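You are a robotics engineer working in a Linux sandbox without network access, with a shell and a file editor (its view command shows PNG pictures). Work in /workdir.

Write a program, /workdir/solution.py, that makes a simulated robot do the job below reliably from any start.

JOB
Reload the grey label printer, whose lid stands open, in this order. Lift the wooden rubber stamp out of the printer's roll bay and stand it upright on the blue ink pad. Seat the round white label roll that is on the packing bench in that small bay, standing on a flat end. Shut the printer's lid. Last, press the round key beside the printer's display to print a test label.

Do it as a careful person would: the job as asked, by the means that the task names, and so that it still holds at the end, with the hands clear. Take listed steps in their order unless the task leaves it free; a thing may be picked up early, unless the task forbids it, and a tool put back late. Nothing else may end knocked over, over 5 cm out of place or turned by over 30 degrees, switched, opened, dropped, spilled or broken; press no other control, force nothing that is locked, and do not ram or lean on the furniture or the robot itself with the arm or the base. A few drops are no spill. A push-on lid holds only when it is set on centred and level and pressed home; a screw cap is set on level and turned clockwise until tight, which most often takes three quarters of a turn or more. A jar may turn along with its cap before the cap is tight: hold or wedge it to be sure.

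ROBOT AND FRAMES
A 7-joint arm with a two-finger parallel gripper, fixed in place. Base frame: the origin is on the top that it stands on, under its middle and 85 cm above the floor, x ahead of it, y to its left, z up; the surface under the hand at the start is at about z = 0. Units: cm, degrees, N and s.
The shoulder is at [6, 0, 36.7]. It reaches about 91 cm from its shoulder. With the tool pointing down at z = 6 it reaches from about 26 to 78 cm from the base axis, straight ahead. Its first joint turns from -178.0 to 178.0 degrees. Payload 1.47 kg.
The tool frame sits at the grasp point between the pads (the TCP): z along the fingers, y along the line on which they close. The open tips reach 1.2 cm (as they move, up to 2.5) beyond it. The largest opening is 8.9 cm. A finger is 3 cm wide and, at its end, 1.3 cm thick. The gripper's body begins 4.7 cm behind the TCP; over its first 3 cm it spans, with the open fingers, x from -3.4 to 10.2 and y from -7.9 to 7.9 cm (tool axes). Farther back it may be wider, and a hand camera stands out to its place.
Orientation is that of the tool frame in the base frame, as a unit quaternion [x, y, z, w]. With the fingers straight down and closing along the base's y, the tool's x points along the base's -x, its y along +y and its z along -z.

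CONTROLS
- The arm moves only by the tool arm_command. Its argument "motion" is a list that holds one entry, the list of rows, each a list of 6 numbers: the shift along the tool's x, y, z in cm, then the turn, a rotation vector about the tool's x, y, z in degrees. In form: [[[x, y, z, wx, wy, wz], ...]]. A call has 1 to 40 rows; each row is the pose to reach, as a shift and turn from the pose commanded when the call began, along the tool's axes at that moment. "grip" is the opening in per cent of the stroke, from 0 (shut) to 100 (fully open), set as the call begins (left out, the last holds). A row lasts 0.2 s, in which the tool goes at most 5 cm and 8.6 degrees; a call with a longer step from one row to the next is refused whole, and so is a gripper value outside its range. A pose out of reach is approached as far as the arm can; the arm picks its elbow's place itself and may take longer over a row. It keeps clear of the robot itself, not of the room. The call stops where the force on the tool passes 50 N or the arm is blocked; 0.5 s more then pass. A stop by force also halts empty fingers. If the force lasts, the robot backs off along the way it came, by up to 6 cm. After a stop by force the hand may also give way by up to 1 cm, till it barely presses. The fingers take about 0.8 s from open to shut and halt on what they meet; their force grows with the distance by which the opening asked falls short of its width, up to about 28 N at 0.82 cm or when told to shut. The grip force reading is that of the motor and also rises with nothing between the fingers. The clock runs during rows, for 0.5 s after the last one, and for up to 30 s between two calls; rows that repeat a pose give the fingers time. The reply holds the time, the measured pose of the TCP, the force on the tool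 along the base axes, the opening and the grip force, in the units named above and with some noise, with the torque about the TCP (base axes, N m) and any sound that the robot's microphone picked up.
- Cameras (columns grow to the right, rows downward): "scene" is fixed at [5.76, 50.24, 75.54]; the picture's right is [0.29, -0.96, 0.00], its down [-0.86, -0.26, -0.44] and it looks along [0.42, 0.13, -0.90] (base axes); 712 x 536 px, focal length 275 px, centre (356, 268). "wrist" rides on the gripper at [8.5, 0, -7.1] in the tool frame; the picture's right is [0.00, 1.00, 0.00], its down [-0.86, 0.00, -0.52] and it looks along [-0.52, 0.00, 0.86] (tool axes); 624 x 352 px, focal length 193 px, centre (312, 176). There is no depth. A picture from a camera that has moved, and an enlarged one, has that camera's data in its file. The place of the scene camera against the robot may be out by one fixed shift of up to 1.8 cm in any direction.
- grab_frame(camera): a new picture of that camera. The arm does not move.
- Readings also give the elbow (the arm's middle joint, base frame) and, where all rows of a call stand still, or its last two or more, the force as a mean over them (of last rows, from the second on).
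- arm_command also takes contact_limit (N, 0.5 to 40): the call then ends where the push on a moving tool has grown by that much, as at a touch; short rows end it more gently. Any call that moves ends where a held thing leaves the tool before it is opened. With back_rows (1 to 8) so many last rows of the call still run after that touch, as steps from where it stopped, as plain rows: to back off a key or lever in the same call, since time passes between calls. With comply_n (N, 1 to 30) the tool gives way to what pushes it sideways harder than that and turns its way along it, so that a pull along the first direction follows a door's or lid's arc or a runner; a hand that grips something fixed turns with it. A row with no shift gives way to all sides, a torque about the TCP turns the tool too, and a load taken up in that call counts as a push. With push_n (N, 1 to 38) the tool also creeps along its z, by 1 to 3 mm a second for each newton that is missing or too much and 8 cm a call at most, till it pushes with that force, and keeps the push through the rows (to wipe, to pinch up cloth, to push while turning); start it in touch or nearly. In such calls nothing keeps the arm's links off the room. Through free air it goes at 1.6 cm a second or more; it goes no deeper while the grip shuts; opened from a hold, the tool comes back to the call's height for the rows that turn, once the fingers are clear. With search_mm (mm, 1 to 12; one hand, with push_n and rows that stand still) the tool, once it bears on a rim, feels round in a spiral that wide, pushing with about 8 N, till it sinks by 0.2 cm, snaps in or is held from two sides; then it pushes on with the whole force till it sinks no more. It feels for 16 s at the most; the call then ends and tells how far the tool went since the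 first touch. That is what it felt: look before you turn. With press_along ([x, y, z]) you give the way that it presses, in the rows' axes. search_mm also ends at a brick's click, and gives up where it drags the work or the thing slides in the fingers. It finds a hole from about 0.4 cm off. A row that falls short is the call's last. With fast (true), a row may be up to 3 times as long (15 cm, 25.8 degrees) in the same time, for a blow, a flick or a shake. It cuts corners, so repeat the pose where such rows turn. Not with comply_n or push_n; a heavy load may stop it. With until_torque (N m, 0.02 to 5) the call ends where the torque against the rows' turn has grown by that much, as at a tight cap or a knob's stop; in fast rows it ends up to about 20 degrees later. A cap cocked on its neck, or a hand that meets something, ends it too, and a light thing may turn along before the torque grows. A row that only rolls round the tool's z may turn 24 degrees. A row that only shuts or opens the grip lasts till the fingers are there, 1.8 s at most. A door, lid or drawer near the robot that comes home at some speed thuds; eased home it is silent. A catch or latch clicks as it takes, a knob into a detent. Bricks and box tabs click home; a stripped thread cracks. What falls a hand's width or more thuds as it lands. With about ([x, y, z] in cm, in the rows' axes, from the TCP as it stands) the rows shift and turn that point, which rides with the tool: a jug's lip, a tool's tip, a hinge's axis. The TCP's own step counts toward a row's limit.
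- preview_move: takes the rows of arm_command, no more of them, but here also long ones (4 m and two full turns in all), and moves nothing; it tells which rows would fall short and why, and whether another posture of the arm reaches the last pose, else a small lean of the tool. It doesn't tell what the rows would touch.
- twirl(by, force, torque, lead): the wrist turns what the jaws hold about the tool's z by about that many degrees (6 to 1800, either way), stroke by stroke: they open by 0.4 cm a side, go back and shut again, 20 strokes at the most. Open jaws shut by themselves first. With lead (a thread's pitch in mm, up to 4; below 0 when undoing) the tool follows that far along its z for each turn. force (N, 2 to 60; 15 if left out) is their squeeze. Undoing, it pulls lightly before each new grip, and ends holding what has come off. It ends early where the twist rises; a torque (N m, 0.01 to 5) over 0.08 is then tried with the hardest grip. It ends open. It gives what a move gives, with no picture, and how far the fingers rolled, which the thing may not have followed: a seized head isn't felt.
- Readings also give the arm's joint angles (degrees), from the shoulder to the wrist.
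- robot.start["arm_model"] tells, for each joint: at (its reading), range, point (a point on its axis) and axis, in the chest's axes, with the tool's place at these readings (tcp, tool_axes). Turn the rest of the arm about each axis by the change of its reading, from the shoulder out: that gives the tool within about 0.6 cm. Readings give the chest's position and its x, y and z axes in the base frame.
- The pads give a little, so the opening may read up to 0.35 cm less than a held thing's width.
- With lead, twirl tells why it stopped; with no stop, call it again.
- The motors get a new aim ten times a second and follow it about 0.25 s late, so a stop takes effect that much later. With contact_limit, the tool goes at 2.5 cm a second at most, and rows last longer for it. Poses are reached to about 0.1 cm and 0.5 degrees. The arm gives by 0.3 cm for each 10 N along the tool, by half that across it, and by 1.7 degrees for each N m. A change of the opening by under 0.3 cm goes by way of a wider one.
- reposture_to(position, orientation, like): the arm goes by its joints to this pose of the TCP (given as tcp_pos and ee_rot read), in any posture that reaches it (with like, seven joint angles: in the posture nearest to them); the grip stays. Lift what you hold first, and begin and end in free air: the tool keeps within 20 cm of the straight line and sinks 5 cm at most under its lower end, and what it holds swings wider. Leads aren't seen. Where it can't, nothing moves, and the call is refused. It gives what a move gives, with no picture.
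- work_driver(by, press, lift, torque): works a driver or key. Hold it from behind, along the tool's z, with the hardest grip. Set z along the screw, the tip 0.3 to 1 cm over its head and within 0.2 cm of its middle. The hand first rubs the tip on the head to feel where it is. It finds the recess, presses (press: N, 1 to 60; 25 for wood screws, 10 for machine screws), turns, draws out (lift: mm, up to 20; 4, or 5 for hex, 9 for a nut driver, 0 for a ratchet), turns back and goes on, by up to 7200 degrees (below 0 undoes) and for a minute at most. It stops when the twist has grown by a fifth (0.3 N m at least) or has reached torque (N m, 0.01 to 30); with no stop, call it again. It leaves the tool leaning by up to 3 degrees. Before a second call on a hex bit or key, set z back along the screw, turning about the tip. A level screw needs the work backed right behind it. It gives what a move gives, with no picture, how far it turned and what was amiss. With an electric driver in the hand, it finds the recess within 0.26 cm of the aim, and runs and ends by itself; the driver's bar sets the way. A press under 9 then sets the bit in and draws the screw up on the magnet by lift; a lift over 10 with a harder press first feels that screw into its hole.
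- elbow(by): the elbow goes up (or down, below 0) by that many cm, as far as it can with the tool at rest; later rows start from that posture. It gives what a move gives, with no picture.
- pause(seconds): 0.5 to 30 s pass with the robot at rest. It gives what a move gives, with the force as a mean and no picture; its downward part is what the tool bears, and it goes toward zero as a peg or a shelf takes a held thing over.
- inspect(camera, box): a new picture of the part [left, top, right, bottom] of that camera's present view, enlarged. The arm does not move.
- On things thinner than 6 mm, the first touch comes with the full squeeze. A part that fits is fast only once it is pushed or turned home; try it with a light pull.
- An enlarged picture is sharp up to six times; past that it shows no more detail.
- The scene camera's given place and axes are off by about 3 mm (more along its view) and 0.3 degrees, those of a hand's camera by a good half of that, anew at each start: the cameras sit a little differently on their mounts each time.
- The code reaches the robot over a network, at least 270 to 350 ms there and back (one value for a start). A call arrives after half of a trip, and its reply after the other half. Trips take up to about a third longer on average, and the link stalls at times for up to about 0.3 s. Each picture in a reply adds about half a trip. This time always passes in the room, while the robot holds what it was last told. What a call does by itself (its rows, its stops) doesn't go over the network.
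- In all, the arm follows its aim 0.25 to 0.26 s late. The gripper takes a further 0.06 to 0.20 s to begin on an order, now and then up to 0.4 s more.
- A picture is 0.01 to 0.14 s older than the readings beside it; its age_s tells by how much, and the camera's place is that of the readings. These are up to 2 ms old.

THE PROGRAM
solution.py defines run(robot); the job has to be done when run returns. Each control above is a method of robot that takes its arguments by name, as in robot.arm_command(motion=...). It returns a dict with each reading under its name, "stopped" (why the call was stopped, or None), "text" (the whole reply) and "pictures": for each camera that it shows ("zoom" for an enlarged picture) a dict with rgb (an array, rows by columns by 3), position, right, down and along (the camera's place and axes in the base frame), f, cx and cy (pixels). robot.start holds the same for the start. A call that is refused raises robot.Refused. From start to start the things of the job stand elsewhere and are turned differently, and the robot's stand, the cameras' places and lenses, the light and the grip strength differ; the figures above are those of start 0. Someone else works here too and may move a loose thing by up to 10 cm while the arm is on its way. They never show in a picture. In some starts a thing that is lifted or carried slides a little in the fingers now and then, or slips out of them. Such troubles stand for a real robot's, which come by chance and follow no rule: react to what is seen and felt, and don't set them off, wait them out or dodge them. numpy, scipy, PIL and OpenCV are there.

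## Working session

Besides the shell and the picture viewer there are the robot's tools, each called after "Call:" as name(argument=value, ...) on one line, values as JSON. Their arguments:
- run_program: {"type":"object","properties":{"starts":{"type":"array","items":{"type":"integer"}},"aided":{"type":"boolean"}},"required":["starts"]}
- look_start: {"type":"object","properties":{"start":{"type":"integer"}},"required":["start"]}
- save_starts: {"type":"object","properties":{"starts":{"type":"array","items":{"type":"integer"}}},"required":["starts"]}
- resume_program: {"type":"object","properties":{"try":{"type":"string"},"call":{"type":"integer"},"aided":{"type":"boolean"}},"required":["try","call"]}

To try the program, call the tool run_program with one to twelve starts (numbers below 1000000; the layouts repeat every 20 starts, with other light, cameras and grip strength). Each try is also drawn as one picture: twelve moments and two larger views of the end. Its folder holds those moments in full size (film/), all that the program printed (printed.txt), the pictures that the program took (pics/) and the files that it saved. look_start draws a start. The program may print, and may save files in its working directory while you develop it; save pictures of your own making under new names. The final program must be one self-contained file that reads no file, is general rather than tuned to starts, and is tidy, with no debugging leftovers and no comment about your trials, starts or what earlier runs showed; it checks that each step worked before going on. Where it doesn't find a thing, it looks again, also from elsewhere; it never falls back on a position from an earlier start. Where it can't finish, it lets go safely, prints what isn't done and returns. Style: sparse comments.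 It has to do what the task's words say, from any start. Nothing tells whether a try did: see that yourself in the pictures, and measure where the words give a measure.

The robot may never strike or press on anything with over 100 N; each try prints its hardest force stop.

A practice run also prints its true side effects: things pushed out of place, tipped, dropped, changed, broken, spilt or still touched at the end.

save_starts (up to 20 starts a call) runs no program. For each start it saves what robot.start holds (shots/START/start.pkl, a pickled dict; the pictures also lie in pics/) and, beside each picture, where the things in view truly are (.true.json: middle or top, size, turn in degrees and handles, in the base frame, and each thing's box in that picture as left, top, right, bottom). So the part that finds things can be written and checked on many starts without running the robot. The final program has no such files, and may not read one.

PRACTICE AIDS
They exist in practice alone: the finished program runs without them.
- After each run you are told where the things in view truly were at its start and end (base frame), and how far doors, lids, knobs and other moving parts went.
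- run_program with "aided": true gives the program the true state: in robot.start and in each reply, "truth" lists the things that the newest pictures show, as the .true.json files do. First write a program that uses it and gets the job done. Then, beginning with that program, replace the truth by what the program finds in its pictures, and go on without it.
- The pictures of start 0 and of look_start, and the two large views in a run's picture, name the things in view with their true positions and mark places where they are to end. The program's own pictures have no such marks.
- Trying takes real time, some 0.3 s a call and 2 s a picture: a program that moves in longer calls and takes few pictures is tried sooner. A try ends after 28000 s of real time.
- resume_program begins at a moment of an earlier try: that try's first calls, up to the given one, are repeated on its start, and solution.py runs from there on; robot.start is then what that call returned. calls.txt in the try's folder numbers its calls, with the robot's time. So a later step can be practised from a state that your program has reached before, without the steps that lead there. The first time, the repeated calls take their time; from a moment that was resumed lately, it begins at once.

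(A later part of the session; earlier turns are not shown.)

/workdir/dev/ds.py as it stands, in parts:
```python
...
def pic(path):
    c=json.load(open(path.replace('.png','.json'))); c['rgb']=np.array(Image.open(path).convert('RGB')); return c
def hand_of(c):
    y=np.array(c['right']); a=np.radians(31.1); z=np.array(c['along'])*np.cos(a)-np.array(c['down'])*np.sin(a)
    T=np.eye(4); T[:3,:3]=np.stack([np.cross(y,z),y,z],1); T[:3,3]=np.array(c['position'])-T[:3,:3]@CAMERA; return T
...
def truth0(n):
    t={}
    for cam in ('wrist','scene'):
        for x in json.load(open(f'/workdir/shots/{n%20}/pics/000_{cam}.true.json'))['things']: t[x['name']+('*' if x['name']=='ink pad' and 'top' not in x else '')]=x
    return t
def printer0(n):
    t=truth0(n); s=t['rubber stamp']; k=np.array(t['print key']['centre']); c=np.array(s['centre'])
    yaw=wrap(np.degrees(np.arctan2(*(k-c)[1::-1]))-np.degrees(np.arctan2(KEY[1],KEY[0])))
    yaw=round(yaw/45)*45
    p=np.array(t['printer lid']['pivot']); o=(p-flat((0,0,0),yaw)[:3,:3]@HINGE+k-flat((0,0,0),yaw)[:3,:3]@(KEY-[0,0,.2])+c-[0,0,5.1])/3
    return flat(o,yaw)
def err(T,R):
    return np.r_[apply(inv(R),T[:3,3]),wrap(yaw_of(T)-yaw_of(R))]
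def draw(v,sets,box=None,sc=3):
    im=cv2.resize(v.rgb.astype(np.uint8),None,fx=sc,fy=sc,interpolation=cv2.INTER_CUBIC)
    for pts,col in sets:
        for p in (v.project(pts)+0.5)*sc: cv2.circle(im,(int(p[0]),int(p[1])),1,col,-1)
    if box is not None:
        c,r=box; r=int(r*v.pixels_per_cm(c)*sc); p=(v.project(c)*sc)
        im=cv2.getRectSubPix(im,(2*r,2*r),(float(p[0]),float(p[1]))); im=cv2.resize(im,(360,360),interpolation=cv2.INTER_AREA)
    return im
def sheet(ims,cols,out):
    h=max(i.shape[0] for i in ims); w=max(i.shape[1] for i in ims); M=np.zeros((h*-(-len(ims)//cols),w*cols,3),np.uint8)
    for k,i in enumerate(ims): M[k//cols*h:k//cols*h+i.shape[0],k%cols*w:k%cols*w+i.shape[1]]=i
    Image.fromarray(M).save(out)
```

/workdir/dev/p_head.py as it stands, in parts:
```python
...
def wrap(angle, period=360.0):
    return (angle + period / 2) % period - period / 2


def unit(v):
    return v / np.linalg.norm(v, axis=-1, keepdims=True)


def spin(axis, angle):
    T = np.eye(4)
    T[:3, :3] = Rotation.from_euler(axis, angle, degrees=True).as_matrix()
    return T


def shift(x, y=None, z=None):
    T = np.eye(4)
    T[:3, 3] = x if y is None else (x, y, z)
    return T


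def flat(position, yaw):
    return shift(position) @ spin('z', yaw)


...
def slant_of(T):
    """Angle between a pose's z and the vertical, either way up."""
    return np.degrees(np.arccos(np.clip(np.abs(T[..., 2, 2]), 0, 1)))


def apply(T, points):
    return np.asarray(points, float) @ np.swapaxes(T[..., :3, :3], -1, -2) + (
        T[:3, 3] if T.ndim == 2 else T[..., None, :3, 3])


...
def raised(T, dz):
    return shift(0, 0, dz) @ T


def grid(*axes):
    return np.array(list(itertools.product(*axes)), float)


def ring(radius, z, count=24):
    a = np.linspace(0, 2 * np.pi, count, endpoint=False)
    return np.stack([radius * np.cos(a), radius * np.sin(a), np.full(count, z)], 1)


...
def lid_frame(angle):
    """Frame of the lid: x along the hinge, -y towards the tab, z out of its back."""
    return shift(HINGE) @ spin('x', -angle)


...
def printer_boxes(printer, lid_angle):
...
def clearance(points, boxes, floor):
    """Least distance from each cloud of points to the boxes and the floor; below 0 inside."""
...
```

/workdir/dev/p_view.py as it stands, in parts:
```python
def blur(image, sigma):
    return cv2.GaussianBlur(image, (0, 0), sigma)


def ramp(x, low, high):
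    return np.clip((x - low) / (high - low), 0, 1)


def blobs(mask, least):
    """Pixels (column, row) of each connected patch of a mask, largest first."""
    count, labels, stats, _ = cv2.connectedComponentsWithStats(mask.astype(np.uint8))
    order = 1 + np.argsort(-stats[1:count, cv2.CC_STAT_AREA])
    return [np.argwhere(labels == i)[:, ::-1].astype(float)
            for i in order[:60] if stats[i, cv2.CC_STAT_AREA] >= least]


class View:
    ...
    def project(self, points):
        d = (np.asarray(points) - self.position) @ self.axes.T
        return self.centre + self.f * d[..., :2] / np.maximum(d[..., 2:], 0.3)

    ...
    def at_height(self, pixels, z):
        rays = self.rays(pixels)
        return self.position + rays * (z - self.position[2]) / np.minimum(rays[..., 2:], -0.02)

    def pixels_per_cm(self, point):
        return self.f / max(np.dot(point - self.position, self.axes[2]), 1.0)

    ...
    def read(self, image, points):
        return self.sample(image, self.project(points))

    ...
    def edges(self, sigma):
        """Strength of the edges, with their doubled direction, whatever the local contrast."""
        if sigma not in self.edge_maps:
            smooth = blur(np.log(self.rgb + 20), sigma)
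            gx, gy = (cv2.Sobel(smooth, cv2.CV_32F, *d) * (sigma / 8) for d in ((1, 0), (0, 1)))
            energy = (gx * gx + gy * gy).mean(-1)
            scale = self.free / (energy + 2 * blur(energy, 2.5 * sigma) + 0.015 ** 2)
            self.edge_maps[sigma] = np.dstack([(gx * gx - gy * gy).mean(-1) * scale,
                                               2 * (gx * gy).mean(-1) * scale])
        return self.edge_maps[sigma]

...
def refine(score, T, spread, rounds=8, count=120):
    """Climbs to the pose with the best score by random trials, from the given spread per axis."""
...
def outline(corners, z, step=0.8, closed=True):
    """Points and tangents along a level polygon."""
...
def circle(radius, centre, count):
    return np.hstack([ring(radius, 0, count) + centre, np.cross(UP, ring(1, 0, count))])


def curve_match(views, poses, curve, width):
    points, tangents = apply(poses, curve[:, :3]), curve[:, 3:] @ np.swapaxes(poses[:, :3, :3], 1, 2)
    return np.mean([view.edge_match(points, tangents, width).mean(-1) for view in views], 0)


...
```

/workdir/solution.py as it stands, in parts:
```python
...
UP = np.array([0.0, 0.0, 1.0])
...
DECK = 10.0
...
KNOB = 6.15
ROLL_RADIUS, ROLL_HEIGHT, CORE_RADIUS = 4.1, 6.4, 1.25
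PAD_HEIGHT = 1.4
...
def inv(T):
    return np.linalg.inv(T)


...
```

View /tmp/m1.png

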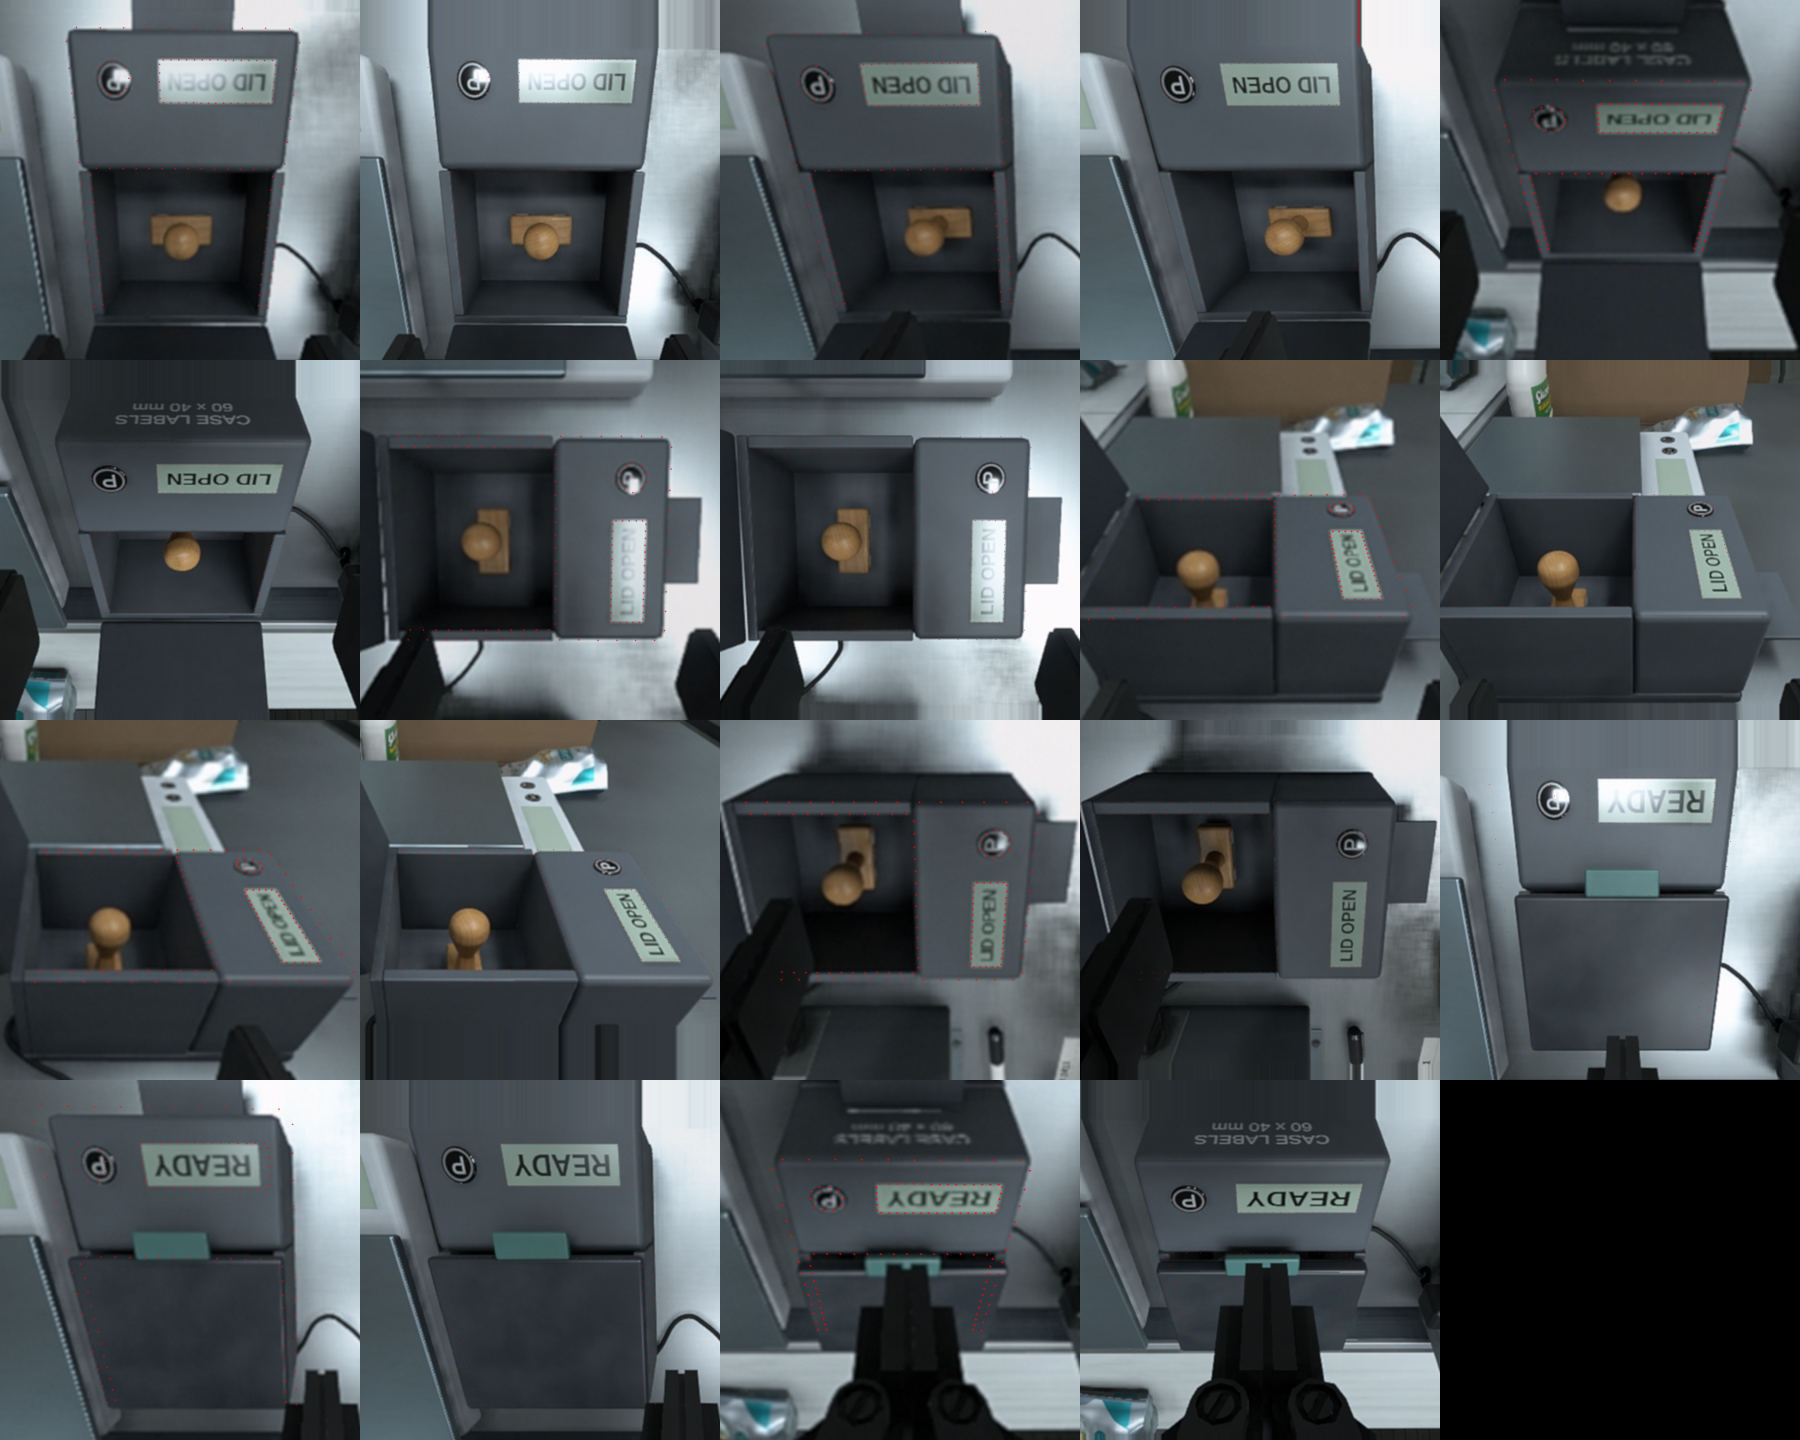

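```bash
cd /workdir; cat > dev/p_things.py <<'E'


HANDLE = [(2.1, 0.92), (2.8, 0.8), (3.6, 0.75), (4.3, 0.88), (5.0, 1.18), (5.6, 1.42), (6.2, 1.55)]


def box_gap(eye, rays, centre, half):
    """How far each ray from the eye passes a box; below 0 where it hits."""
    half, size = np.array(half, np.float32), np.abs(rays)
    reach = half[[1, 2, 0]] * size[..., [2, 0, 1]] + half[[2, 0, 1]] * size[..., [1, 2, 0]]
    return ((np.abs(np.cross(eye - np.float32(centre), rays)) - reach) / np.sqrt(1.0001 - rays ** 2)).max(-1)


def stamp_gap(eye, rays):
    gap = box_gap(eye, rays, (0, 0, 1.1), (3.08, 1.58, 0.78))
    moment = np.cross(eye, rays)
    for z, radius in HANDLE:
        miss = np.sqrt((moment[..., 0] + z * rays[..., 1]) ** 2 + (moment[..., 1] - z * rays[..., 0]) ** 2
                       + moment[..., 2] ** 2)
        gap = np.minimum(gap, miss - radius)
    return gap


def pad_gap(eye, rays):
    return box_gap(eye, rays, (0, 0, 0), (4.9, 3.0, 0.0))


def silhouette_score(views, masks, gap, middle, radius, boxes=()):
    """Scores poses of a shape by how well its outline covers a mask; 1 is perfect."""
    windows = []
    for view, (mask, known) in zip(views, masks):
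        step = radius / 17
        spacing = step * view.pixels_per_cm(middle)
        spots = grid(range(-17, 18), range(-17, 18))
        spots = spots[np.hypot(*spots.T) <= 17] * step
        sight = unit(middle - view.position)
        across = unit(np.cross(view.axes[1], sight))
        points = middle + spots @ [across, np.cross(sight, across)]
        seen = view.read(blur(mask, 0.4 * spacing), points)
        weight = view.read(blur(known, 0.4 * spacing), points) ** 3
        if boxes:
            way = points[:, None] - unit(points - view.position)[:, None] * np.arange(3.0, 25.0, 0.7)[:, None]
            weight *= (clearance(way, boxes, -np.inf) > 0.15) | (seen > 0.5)
        soft = np.hypot(0.4 * spacing, 0.9) / view.pixels_per_cm(middle)
        keep = weight > 0.05
        windows.append((view.position, unit(points - view.position)[keep].astype(np.float32),
                        seen[keep], weight[keep], soft))

    def score(poses):
        wrong, total = np.zeros(len(poses)), 1e-6
        for eye, rays, seen, weight, soft in windows:
            turns = poses[:, :3, :3].astype(np.float32)
            eyes = (eye - poses[:, None, :3, 3]).astype(np.float32) @ turns
            cover = 0.5 - 0.5 * np.tanh(gap(eyes, rays @ turns) * np.float32(0.85 / soft))
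            wrong += (cover - seen) ** 2 @ weight
            total += seen ** 2 @ weight
        return 1 - wrong / max(total, 20.0 * len(windows)) if total > 10 else np.full(len(poses), -1.0)
    return score


def wood_mask(view, middle):
    """The stamp's wood with its printed side filled in, and where that can be told."""
    size = 2 * int(0.2 * view.pixels_per_cm(middle)) + 1
    wood = view.orange > 0.5
    closed = cv2.morphologyEx(wood.astype(np.uint8), cv2.MORPH_CLOSE, np.ones((size, size), np.uint8))
    holes = ndimage.binary_fill_holes(closed) & ~wood
    mask = np.maximum(view.orange, cv2.dilate(holes.astype(np.float32), np.ones((3, 3))))
    return mask, np.maximum(view.free, cv2.erode(mask, np.ones((2, 2))))


def stamp_score(views, guess, boxes=(), radius=7.5):
    middle = apply(guess, (0, 0, 3.3))
    return silhouette_score(views, [wood_mask(view, middle) for view in views], stamp_gap, middle, radius, boxes)


def stamp_guesses(view, height):
    """Places of the orange spots that have about the stamp's size."""
    found = []
    for spot in blobs(view.orange * view.free > 0.5, 6):
        middle = view.at_height(spot.mean(0), height + 2.5)
        scale = view.pixels_per_cm(middle)
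        if 3 < len(spot) / scale ** 2 < 90 and np.ptp(spot, axis=0).max() / scale < 22:
            found.append(middle)
    return found


def fit_pad(views, guess, slack):
    for radius, spread in ((7.5 + slack, slack), (7.0, 0.3)):
        masks = [(view.blue, view.free * (1 - cv2.dilate(wood_mask(view, guess[:3, 3])[0], np.ones((5, 5)))))
                 for view in views]
        score = silhouette_score(views, masks, pad_gap, guess[:3, 3], radius)
        if slack > 1:
            turned = np.array([guess @ spin('z', yaw) for yaw in range(0, 180, 10)])
            guess = turned[score(turned).argmax()]
        guess, quality = refine(score, guess, (spread, spread, 0, 0, 0, 8 * spread), 6, 60)
    return guess, quality


def pad_guesses(view, bench):
    found = []
    for spot in blobs(view.blue * view.free > 0.5, 10):
        points = view.at_height(spot, bench + PAD_HEIGHT)
        spread = np.sqrt(12 * np.abs(np.linalg.eigvalsh(np.cov(points[:, :2].T))))
        if 2.0 < spread[0] < 9.0 and 5.0 < spread[1] < 14.0:
            found.append(fit_pad([view], flat(points.mean(0), 0), 1.2))
    return found


ROLL_FACE = circle(ROLL_RADIUS, (0, 0, ROLL_HEIGHT), 28)
ROLL_CORE = circle(CORE_RADIUS, (0, 0, ROLL_HEIGHT), 14)
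ROLL_FOOT = circle(ROLL_RADIUS, (0, 0, 0), 28)[np.r_[-4:5]]
ROLL_SIDES = np.hstack([grid((0.9,), (-4.0, 4.0), np.linspace(0.6, 5.8, 5)), np.tile(UP, (10, 1))])
ROLL_OVER = shift(0, 0, ROLL_HEIGHT) @ spin('x', 180)


def roll_score(views, width):
    def score(poses):
        total = 0.0
        for view in views:
            eye = ((view.position - poses[:, None, :3, 3]) @ poses[:, :3, :3])[:, 0]
            facing = poses.copy()
            facing[:, :3, :3] @= Rotation.from_rotvec(np.arctan2(eye[:, 1], eye[:, 0])[:, None] * UP).as_matrix()
            facing[eye[:, 2] < ROLL_HEIGHT / 2] @= ROLL_OVER
            end_on = ramp((np.abs(eye[:, 2] - ROLL_HEIGHT / 2) - ROLL_HEIGHT / 2) / np.linalg.norm(eye, axis=1),
                          0.1, 0.3)
            side_on = ramp(np.hypot(eye[:, 0], eye[:, 1]), 6.0, 14.0)
            face = view.read(view.light, apply(facing, ring(2.6, ROLL_HEIGHT, 12)))
            core = view.read(view.light, apply(facing, ring(0.6, ROLL_HEIGHT, 5)))
            darker = np.clip((np.sort(face, -1)[:, 1] - core.max(-1)) / 0.7, -1, 1)
            total += (0.35 * curve_match([view], facing, ROLL_FACE, width)
                      + end_on * (0.3 * curve_match([view], facing, ROLL_CORE, width) + 0.2 * darker)
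                      + side_on * 0.15 * curve_match([view], facing, np.vstack([ROLL_FOOT, ROLL_SIDES]), width))
        return total / len(views)
    return score


def core_guesses(view, height):
    """Pixels of the dark spots on a light ground that could be the roll's core."""
    found = []
    light = blur(view.light, 0.7)
    for size in (9, 17, 33, 65):
        dent = cv2.morphologyEx(light, cv2.MORPH_BLACKHAT, np.ones((size, size), np.uint8))
        for spot in blobs(dent * view.free > 0.45, size ** 2 // 40 + 2):
            pixel = spot.mean(0)
            scale = view.pixels_per_cm(view.at_height(pixel, height + ROLL_HEIGHT))
            length = np.ptp(spot, axis=0).max() + 1
            if 1.2 < length / scale < 6.5 and len(spot) > 0.25 * length ** 2 and all(
                    np.linalg.norm(pixel - other) > 2 for other in found):
                found.append(pixel)
    return found


def roll_guesses(view, height):
    """Poses of a standing or lying roll round each dark spot, the likeliest first."""
    found = []
    for pixel in core_guesses(view, height):
        standing = [flat(view.at_height(pixel, height + z + ROLL_HEIGHT), 0) for z in (0, 2, 5, DECK)]
        middle = view.at_height(pixel, height + ROLL_RADIUS)
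        towards = np.degrees(np.arctan2(*(view.position - middle)[1::-1]))
        lying = [flat(middle, towards + turn) @ spin('y', 90) for turn in range(-70, 71, 10)]
        poses = np.array(standing + lying) @ shift(0, 0, -ROLL_HEIGHT)
        scores = roll_score([view], 0.3)(poses)
        found.append((poses[scores.argmax()], scores.max()))
    return sorted(found, key=lambda guess: -guess[1])
E
cat > /tmp/a.py <<'E'
exec(open('/workdir/dev/ds.py').read())
for n in range(20):
    P=printer0(n); tr=truth0(n); b=P[2,3]; out=[]
    pad=flat(tr['ink pad']['top'],tr['ink pad']['yaw']); roll=flat(np.array(tr['label roll']['centre'])-[0,0,3.2],0)
    for cam in ('scene','wrist'):
        t=time.time(); v=view(f'shots/{n}/pics/000_{cam}.png')
        g=sorted(pad_guesses(v,b),key=lambda x:-x[1]); ok=[np.abs(err(T,pad)[:2]).max()<5 for T,q in g]
        out.append('pad '+' '.join(f'{err(T,pad)[:2].round(1)} {wrap(err(T,pad)[3],180):.0f} q{q:.2f}' if o else f'BAD{q:.2f}' for (T,q),o in list(zip(g,ok))[:2]))
        g=roll_guesses(v,b); N=len(g); g=[refine(roll_score([v],0.15),T,(.4,.4,.4,0,0,3),5,60) for T,q in g[:4]]; g.sort(key=lambda x:-x[1]); ok=[np.abs(err(T,roll)[:2]).max()<6 and slant_of(T)<10 for T,q in g]
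        out.append(f'roll({N}) '+' '.join(f'{err(T,roll)[:3].round(1)} q{q:.2f}' if o else f'BAD{q:.2f}' for (T,q),o in list(zip(g,ok))[:2])+f' {time.time()-t:.1f}s |')
    print(n,*out)
E
python /tmp/a.py
```

```text
0 pad [ 0.6 -0.3] -0 q0.95 BAD0.42 roll(50) [-1.4  1.   1.9] q0.54 BAD0.37 1.0s | pad [-0.2 -0.2] -0 q0.94 roll(18) [ 0.1 -0.1  0.4] q0.50 BAD0.30 0.3s |
1 pad [1.2 0. ] -1 q0.94 BAD0.33 roll(67) [-0.7  1.3  2. ] q0.59 BAD0.39 0.8s | pad [ 0.2 -0.2] -1 q0.95 roll(32) [-0.5 -0.4  0.8] q0.55 BAD0.34 0.6s |
2 pad [ 0.7 -0.9] -0 q0.93 BAD0.83 roll(48) [0.2 1.7 1.5] q0.57 BAD0.36 1.2s | pad [-0.2 -0.3] 0 q0.93 roll(31) [ 0.1 -0.1  0.7] q0.58 BAD0.34 0.4s |
3 pad [-1.6  1.3] -0 q0.94 roll(63) [1.1 1.5 2.1] q0.56 BAD0.37 0.7s | pad [ 0.  -0.3] -2 q0.97 roll(43) [-0.6  0.3  0.6] q0.58 BAD0.39 0.4s |
4 pad [0.3 1. ] 0 q0.93 BAD-1.52 roll(54) [ 0.7 -0.2  1.3] q0.58 BAD0.37 0.8s | pad [-0.7  0.6] 3 q0.94 roll(50) [-2.6 -0.5  1.9] q0.53 BAD0.35 0.5s |
5 pad [-1.2 -0.2] -0 q0.93 BAD-2.05 roll(77) [-2.2  0.9  2. ] q0.62 BAD0.35 0.8s | pad [-0.3  0.2] -0 q0.95 roll(56) BAD0.29 BAD0.28 0.5s |
6 pad [-0.  -0.9] -1 q0.94 BAD-2.81 roll(60) [0.6 0.2 0.4] q0.53 BAD0.38 0.8s | pad [ 0.3 -0.8] 1 q0.93 roll(60) [-2.1 -0.4  2.1] q0.56 BAD0.29 0.5s |
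7 pad [-1.  -0.1] 1 q0.93 roll(19) BAD0.41 BAD0.36 0.6s | pad [-0.6  0.4] -1 q0.93 BAD0.67 roll(63) [-1.   0.   1.5] q0.57 BAD0.40 0.6s |
8 pad [0.9 0.9] -0 q0.94 BAD0.04 roll(50) [ 0.1 -0.1  1.7] q0.54 BAD0.39 0.9s | pad [0.1 0. ] -0 q0.94 roll(30) BAD0.35 BAD0.33 0.3s |
9 pad [0.5 0.7] 0 q0.93 BAD0.77 roll(39) [-1.3  2.3  2.1] q0.60 BAD0.41 0.7s | pad [ 0.2 -0.2] 1 q0.95 roll(46) [0.2 0.4 0.4] q0.57 BAD0.34 0.4s |
10 pad [-1. -1.] 0 q0.92 BAD0.73 roll(52) [-0.5  1.4  2.3] q0.58 BAD0.36 0.9s | pad [0.2 0.4] -0 q0.95 roll(54) [-0.7  0.5  0.9] q0.55 BAD0.35 0.4s |
11 pad [-0.3 -0.5] -1 q0.94 roll(51) [-2.5  4.9  4.8] q0.56 BAD0.38 0.7s | pad [0.1 0.2] -0 q0.95 roll(45) BAD0.44 BAD0.36 0.4s |
12 pad [0.8 0.4] -0 q0.94 roll(50) [ 0.2 -0.5  0.6] q0.57 BAD0.36 0.7s | pad [-0.2 -0.2] -1 q0.94 roll(57) [-1.7  1.   1.5] q0.49 BAD0.37 0.5s |
13 pad [ 1.5 -0. ] 0 q0.94 roll(68) [-0.5 -0.5  1.9] q0.58 BAD0.38 0.7s | pad [-0.1 -0.3] 1 q0.95 roll(37) [-1.5  0.2  1.4] q0.61 BAD0.37 0.4s |
14 pad [-0.7 -1.9] -0 q0.94 roll(43) [-0.8 -0.5  1.7] q0.58 BAD0.37 0.7s | pad  roll(40) BAD0.41 BAD0.34 0.3s |
15 pad [0.6 2.1] 2 q0.91 BAD0.89 roll(26) BAD0.41 BAD0.32 1.0s | pad [0.  0.3] 2 q0.95 roll(56) [-1.6  0.2  1.6] q0.56 BAD0.35 0.5s |
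16 pad [0.6 0.5] -0 q0.94 BAD0.78 roll(64) [-0.1  1.5  0.9] q0.59 BAD0.38 1.0s | pad  roll(46) BAD0.33 BAD0.33 0.4s |
17 pad [1.1 0.8] -0 q0.96 roll(66) [-0.7 -0.8  1.5] q0.61 BAD0.35 0.7s | pad [-0.1 -0.5] -1 q0.94 roll(32) [-0.5  0.3  0.4] q0.58 BAD0.37 0.4s |
18 pad [0.5 0.1] 0 q0.91 roll(36) BAD0.39 BAD0.38 0.7s | pad [-0.3 -0.4] 1 q0.94 roll(44) [-0.  -0.1  1. ] q0.56 BAD0.35 0.4s |
19 pad [-1.3 -0.1] 0 q0.93 roll(43) [-0.2  1.6  1.8] q0.55 BAD0.37 0.6s | pad [-0.8 -0.2] 1 q0.98 roll(19) [ 0.5  1.  -1. ] q0.37 BAD0.31 0.3s |
```

```bash
cd /workdir; python - <<'E'
import re
s=open('dev/p_view.py').read()
s=s.replace("smooth = blur(np.log(self.rgb + 20), sigma)","smooth = blur(self.rgb, sigma)")
s=s.replace("""            scale = self.free / (energy + 2 * blur(energy, 2.5 * sigma) + 0.015 ** 2)
""","""            grain = 0.015 * (blur(smooth.mean(-1), 2.5 * sigma) + 20)
            scale = self.free / (energy + 2 * blur(energy, 2.5 * sigma) + grain ** 2)
""")
open('dev/p_view.py','w').write(s)
E
cat >> dev/ds.py <<'E'
def contour(v,T,gap,middle,r=8):
    s=v.pixels_per_cm(middle); c=v.project(middle); k=np.arange(-r*s,r*s,0.34); px=np.stack(np.meshgrid(k+c[0],k+c[1]),-1)
    rays=v.rays(px.reshape(-1,2)); g=gap(apply(inv(T),v.position)[None],rays@T[:3,:3])
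    return v.position+30*rays[np.abs(g)<0.17/s]
def roll_pts(T): return apply(T,np.vstack([ROLL_FACE,ROLL_CORE,circle(ROLL_RADIUS,(0,0,0),28)])[:,:3])
E
cat > /tmp/a.py <<'E'
exec(open('/workdir/dev/ds.py').read())
ims=[]
for n in (1,2,3,4,5,6,7,8,10,11,12):
    P=printer0(n); fs=sorted(glob.glob(f'runs/007_start{n}/pics/*wrist.png')); tr=truth0(n); b=P[2,3]
    S=raised(P,1.2); v=view(fs[1],5.5); t=time.time()
    T,q=refine(stamp_score([v],S,printer_boxes(P,110)),shift(.5,-.5,0)@S@spin('z',10),(.7,.7,0,0,0,10),6,60); print(n,'bay',err(T,S),round(q,2),round(time.time()-t,2),end=' | ')
    if n in(1,3,7,10): ims.append(draw(v,[(contour(v,T,stamp_gap,apply(T,(0,0,3))),(0,255,0))],(apply(T,(0,0,3.5)),7),4))
    for k in (2,4):
        v=view(fs[k],3.1); H=hand_of(pic(fs[k])); K=shift(0,0,KNOB); G=spin('x',180)@spin('z',90); t=time.time()
        sc=stamp_score([v],H@G@inv(K)); G1,q=refine(lambda p:sc(H@p@inv(K)),G,(.4,.15,.4,3,5,8),8,80); T=H@G1@inv(K)
        print('hand',G1[:3,3],Rotation.from_matrix(G1[:3,:3]@G[:3,:3].T).as_rotvec(degrees=True).round(),round(q,2),round(time.time()-t,2),end=' | ')
        if n in(1,3,7,10) and k==4: ims.append(draw(v,[(contour(v,T,stamp_gap,apply(T,(0,0,3))),(0,255,0))],(apply(T,(0,0,3.5)),7),4)); v.rgb=np.dstack([*wood_mask(v,apply(T,(0,0,3))),v.blue])*255; ims.append(draw(v,[],(apply(T,(0,0,3.5)),7),4))
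    print()
    R=flat(np.array(tr['label roll']['centre'])-[0,0,3.2],0)
    for k,R in ((7,R),(-1,S)):
        v=view(fs[k]); g=roll_guesses(v,b); T,q=refine(roll_score([v],0.1),g[0][0],(.4,.4,.8,0,0,0),7,80); print('    roll',err(T,R)[:3],round(q,2),[round(x[1],2) for x in g[:2]],end=' ')
        if n in(1,3,7,10): ims.append(draw(v,[(roll_pts(T),(0,255,0))],(apply(T,(0,0,3.5)),7),4))
    print()
sheet(ims,5,'/tmp/m1.png')
E
python /tmp/a.py; grep inhand runs/007_start{1,3,7,10}/printed.txt | grep -E "lifted|there" | head -16
```

```text
1 bay [-0.09  0.31  0.    1.25] 0.98 0.11 | hand [0.09 0.15 0.03] [-3. -8.  5.] 0.98 0.1 | hand [-0.35  0.09  0.34] [-3. -7.  5.] 0.98 0.1 | 
    roll [ 0.13 -0.15  0.16] 0.53 [np.float64(0.52), np.float64(0.25)]     roll [-0.09 -0.06  0.4 ] 0.56 [np.float64(0.6), np.float64(0.33)] 
2 bay [-0.16  0.31  0.    0.74] 0.98 0.11 | hand [ 0.4   0.07 -0.32] [ -0. -11.  -0.] 0.99 0.1 | hand [-0.09  0.12 -0.01] [ 2. -8.  3.] 0.99 0.1 | 
    roll [ 0.37 -0.12  0.41] 0.56 [np.float64(0.54), np.float64(0.14)]     roll [-0.08 -0.13  0.67] 0.57 [np.float64(0.6), np.float64(0.3)] 
3 bay [-0.06  0.19  0.    0.85] 0.98 0.12 | hand [ 0.73 -0.04 -0.45] [  0. -12.  -6.] 0.99 0.1 | hand [ 0.17 -0.01 -0.1 ] [  1. -10.  -6.] 0.96 0.1 | 
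    roll [ 0.04 -0.01  0.23] 0.55 [np.float64(0.52), np.float64(0.19)]     roll [-0.   -0.18  0.37] 0.59 [np.float64(0.6), np.float64(0.37)] 
4 bay [ 0.08  0.47  0.   -0.18] 0.98 0.11 | hand [ 0.63 -0.09 -0.62] [  1. -12.   0.] 0.99 0.11 | hand [-0.04 -0.05 -0.32] [ 0. -8. -1.] 0.97 0.1 | 
    roll [-0.09  0.12  0.6 ] 0.56 [np.float64(0.53), np.float64(0.29)]     roll [-0.04 -0.27  0.77] 0.59 [np.float64(0.62), np.float64(0.26)] 
5 bay [ 0.03  0.15  0.   -0.9 ] 0.98 0.11 | hand [ 0.6  -0.03 -0.  ] [ -1. -11.  -1.] 0.99 0.1 | hand [0.22 0.04 0.34] [ 1. -9.  1.] 0.96 0.11 | 
    roll [ 0.18  0.06 -0.05] 0.52 [np.float64(0.52), np.float64(0.06)]     roll [ 0.15 -0.04  0.31] 0.55 [np.float64(0.59), np.float64(0.36)] 
6 bay [-0.23  0.48  0.   -0.08] 0.98 0.11 | hand [ 0.06  0.08 -0.07] [-0. -9.  0.] 0.99 0.1 | hand [-0.35  0.14  0.25] [-0. -7. -1.] 0.96 0.1 | 
    roll [ 0.03 -0.22  0.39] 0.55 [np.float64(0.54), np.float64(0.3)]     roll [-0.21  0.    0.58] 0.57 [np.float64(0.61), np.float64(0.37)] 
7 bay [-0.06  0.33  0.    1.08] 0.98 0.11 | hand [ 0.55  0.04 -0.41] [  0. -12.  -0.] 0.99 0.1 | hand [ 0.27  0.13 -0.18] [  1. -12.   4.] 0.98 0.11 | 
    roll [ 0.02 -0.02  0.27] 0.55 [np.float64(0.55), np.float64(0.2)]     roll [-0.08 -0.58  0.5 ] 0.56 [np.float64(0.6), np.float64(0.38)] 
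8 bay [-0.1   0.25  0.    0.  ] 0.98 0.11 | hand [ 0.7  -0.04 -0.3 ] [ -1. -13.  -0.] 0.99 0.1 | hand [0.17 0.01 0.03] [  0. -11.   1.] 0.97 0.1 | 
    roll [0.04 0.1  0.23] 0.54 [np.float64(0.54), np.float64(0.15)]     roll [ 0.11 -0.23  0.5 ] 0.55 [np.float64(0.6), np.float64(0.31)] 
10 bay [-0.16  0.25  0.    1.48] 0.98 0.11 | hand [ 0.72  0.15 -0.38] [  0. -11.  -2.] 0.99 0.1 | hand [ 0.01  0.19 -0.14] [ 2. -7.  1.] 0.96 0.1 | 
    roll [ 0.07 -0.1   0.18] 0.53 [np.float64(0.55), np.float64(0.25)]     roll [-0.11 -0.25  0.52] 0.55 [np.float64(0.6), np.float64(0.29)] 
11 bay [-0.02 -0.14  0.   -0.2 ] 0.98 0.11 | hand [ 0.84  0.05 -0.28] [ -0. -10.  -0.] 0.99 0.1 | hand [ 0.43  0.06 -0.03] [-2. -9. -2.] 0.98 0.1 | 
    roll [ 0.51 -0.1   0.3 ] 0.55 [np.float64(0.53), np.float64(0.24)]     roll [ 0.02 -0.63  0.55] 0.58 [np.float64(0.61), np.float64(0.3)] 
12 bay [-0.14  0.19  0.    0.32] 0.97 0.11 | hand [ 0.78  0.15 -0.15] [ -0. -11.  -1.] 0.99 0.1 | hand [0.23 0.19 0.24] [ 1. -8.  0.] 0.99 0.1 | 
    roll [ 0.16 -0.05  0.05] 0.52 [np.float64(0.51), np.float64(0.18)]     roll [-0.26 -0.48  0.39] 0.55 [np.float64(0.59), np.float64(0.37)] 
runs/007_start1/printed.txt:  inhand lifted 19.8 [0.  0.2 2.2] tilt 4 yaw 87 w 3.07 27.4
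runs/007_start1/printed.txt:  inhand there 27.2 [0.1 0.1 2.3] tilt 4 yaw 87 w 3.11 27.8
runs/007_start1/printed.txt:  inhand lifted 52.3 [ 0.  -0.1  2.3] tilt 0 yaw -42 w 8.21 25.6
runs/007_start1/printed.txt:  inhand there 59.6 [-0.1 -0.   2.4] tilt 0 yaw -38 w 8.07 27.8
runs/007_start3/printed.txt:  inhand lifted 24.1 [ 0.1 -0.1  2.1] tilt 1 yaw -85 w 2.97 28.5
runs/007_start3/printed.txt:  inhand there 31.2 [ 0.  -0.   2.2] tilt 1 yaw -85 w 2.97 28.1
runs/007_start3/printed.txt:  inhand lifted 55.8 [-0.1  0.   2.4] tilt 0 yaw -36 w 7.98 27.9
runs/007_start3/printed.txt:  inhand there 63.0 [-0.  -0.   2.4] tilt 1 yaw -37 w 7.98 27.7
runs/007_start7/printed.txt:  inhand lifted 19.3 [0.  0.  2.2] tilt 0 yaw 90 w 3.11 27.8
runs/007_start7/printed.txt:  inhand there 25.3 [-0.1 -0.   2.1] tilt 0 yaw 86 w 3.07 27.7
runs/007_start7/printed.txt:  inhand lifted 50.4 [-0.5 -0.   2.2] tilt 0 yaw -16 w 8.39 27.6
runs/007_start7/printed.txt:  inhand there 57.1 [-0.4 -0.   2.2] tilt 0 yaw -16 w 8.39 27.9
runs/007_start10/printed.txt:  inhand lifted 23.9 [ 0.1 -0.   2.2] tilt 0 yaw -90 w 3.11 28.3
runs/007_start10/printed.txt:  inhand there 29.9 [0.  0.1 2.2] tilt 0 yaw 90 w 3.11 28.3
runs/007_start10/printed.txt:  inhand lifted 53.2 [ 0.  -0.   2.5] tilt 1 yaw 42 w 8.19 27.8
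runs/007_start10/printed.txt:  inhand there 59.8 [ 0.1 -0.   2.5] tilt 0 yaw 42 w 8.19 27.4p_things:10: RuntimeWarning: invalid value encountered in sqrt
```

View /tmp/m1.png

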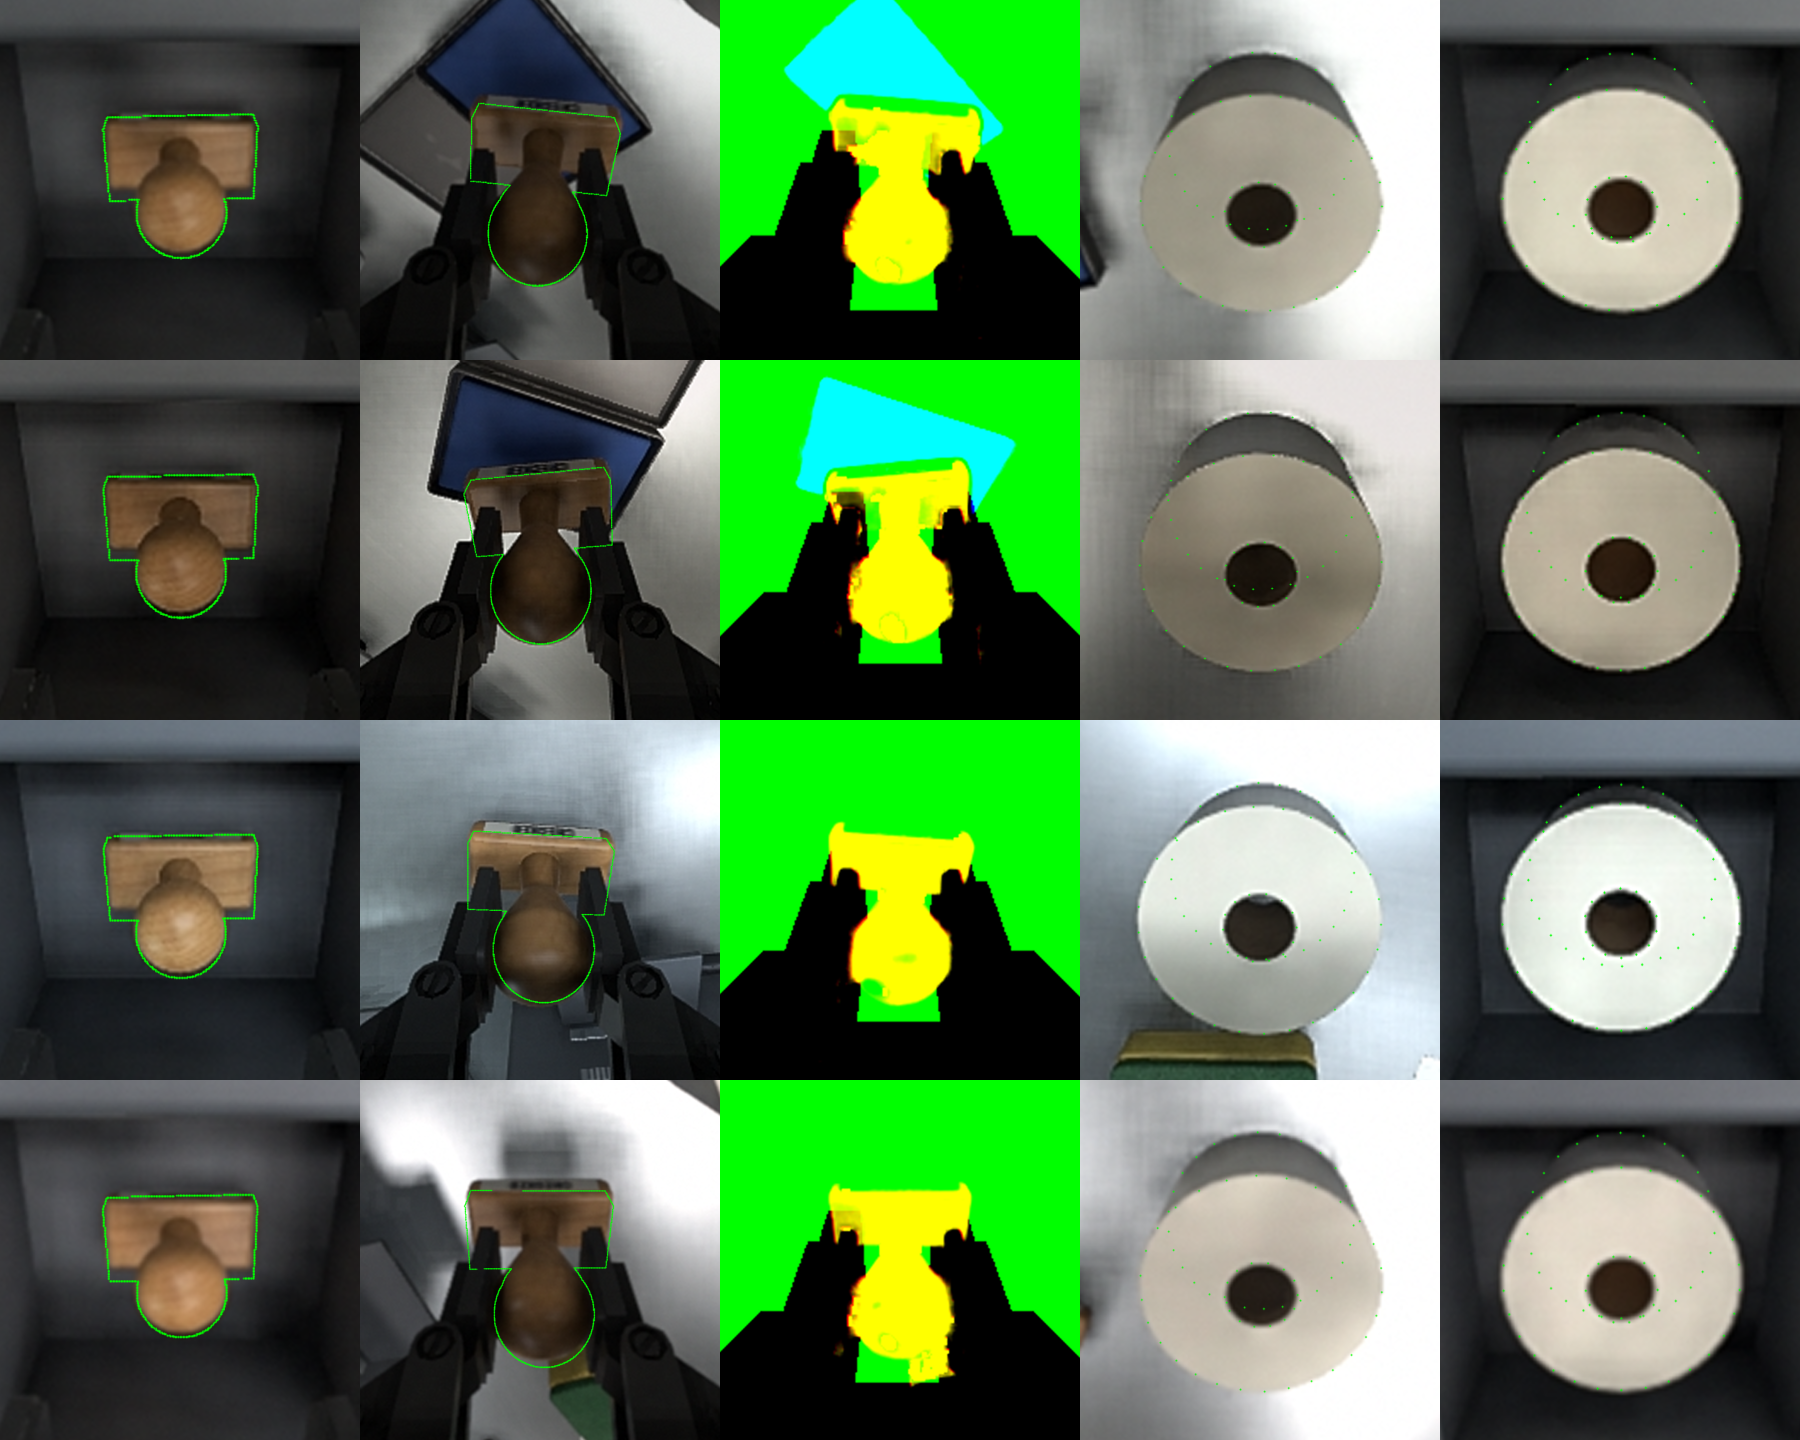

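```bash
cd /workdir; cat > /tmp/a.py <<'E'
exec(open('/workdir/dev/ds.py').read())
P=printer0(9); ims=[]
for f in ('089_wrist','141_wrist','143_wrist','144_zoom','147_wrist','148_zoom'):
    v=view(f'runs/006_start9/pics/{f}.png'); print(f,apply(inv(P),v.position))
    for z in (4.5,):
        ims.append(draw(v,[(apply(P,outline([(-3.5,-14.1),(-3.5,-19.3),(3.5,-19.3),(3.5,-14.1)],z,0.25)[:,:3]),(255,0,0)),(apply(P@lid_frame(0),outline([(-2.3,-12.2),(-2.3,-13.9),(2.3,-13.9),(2.3,-12.2)],1.1,0.25)[:,:3]),(255,255,0))],(apply(P,(0,-13,7)),10),2))
sheet(ims,3,'/tmp/m1.png')
E
python /tmp/a.py
```

```text
089_wrist [ 0.13 -5.96 32.95]
141_wrist [  4.42 -19.8   19.49]
143_wrist [  4.52 -20.07  27.11]
144_zoom [-26.78  18.53  76.01]
147_wrist [  4.53 -20.08  27.1 ]
148_zoom [-26.78  18.53  76.01]
```

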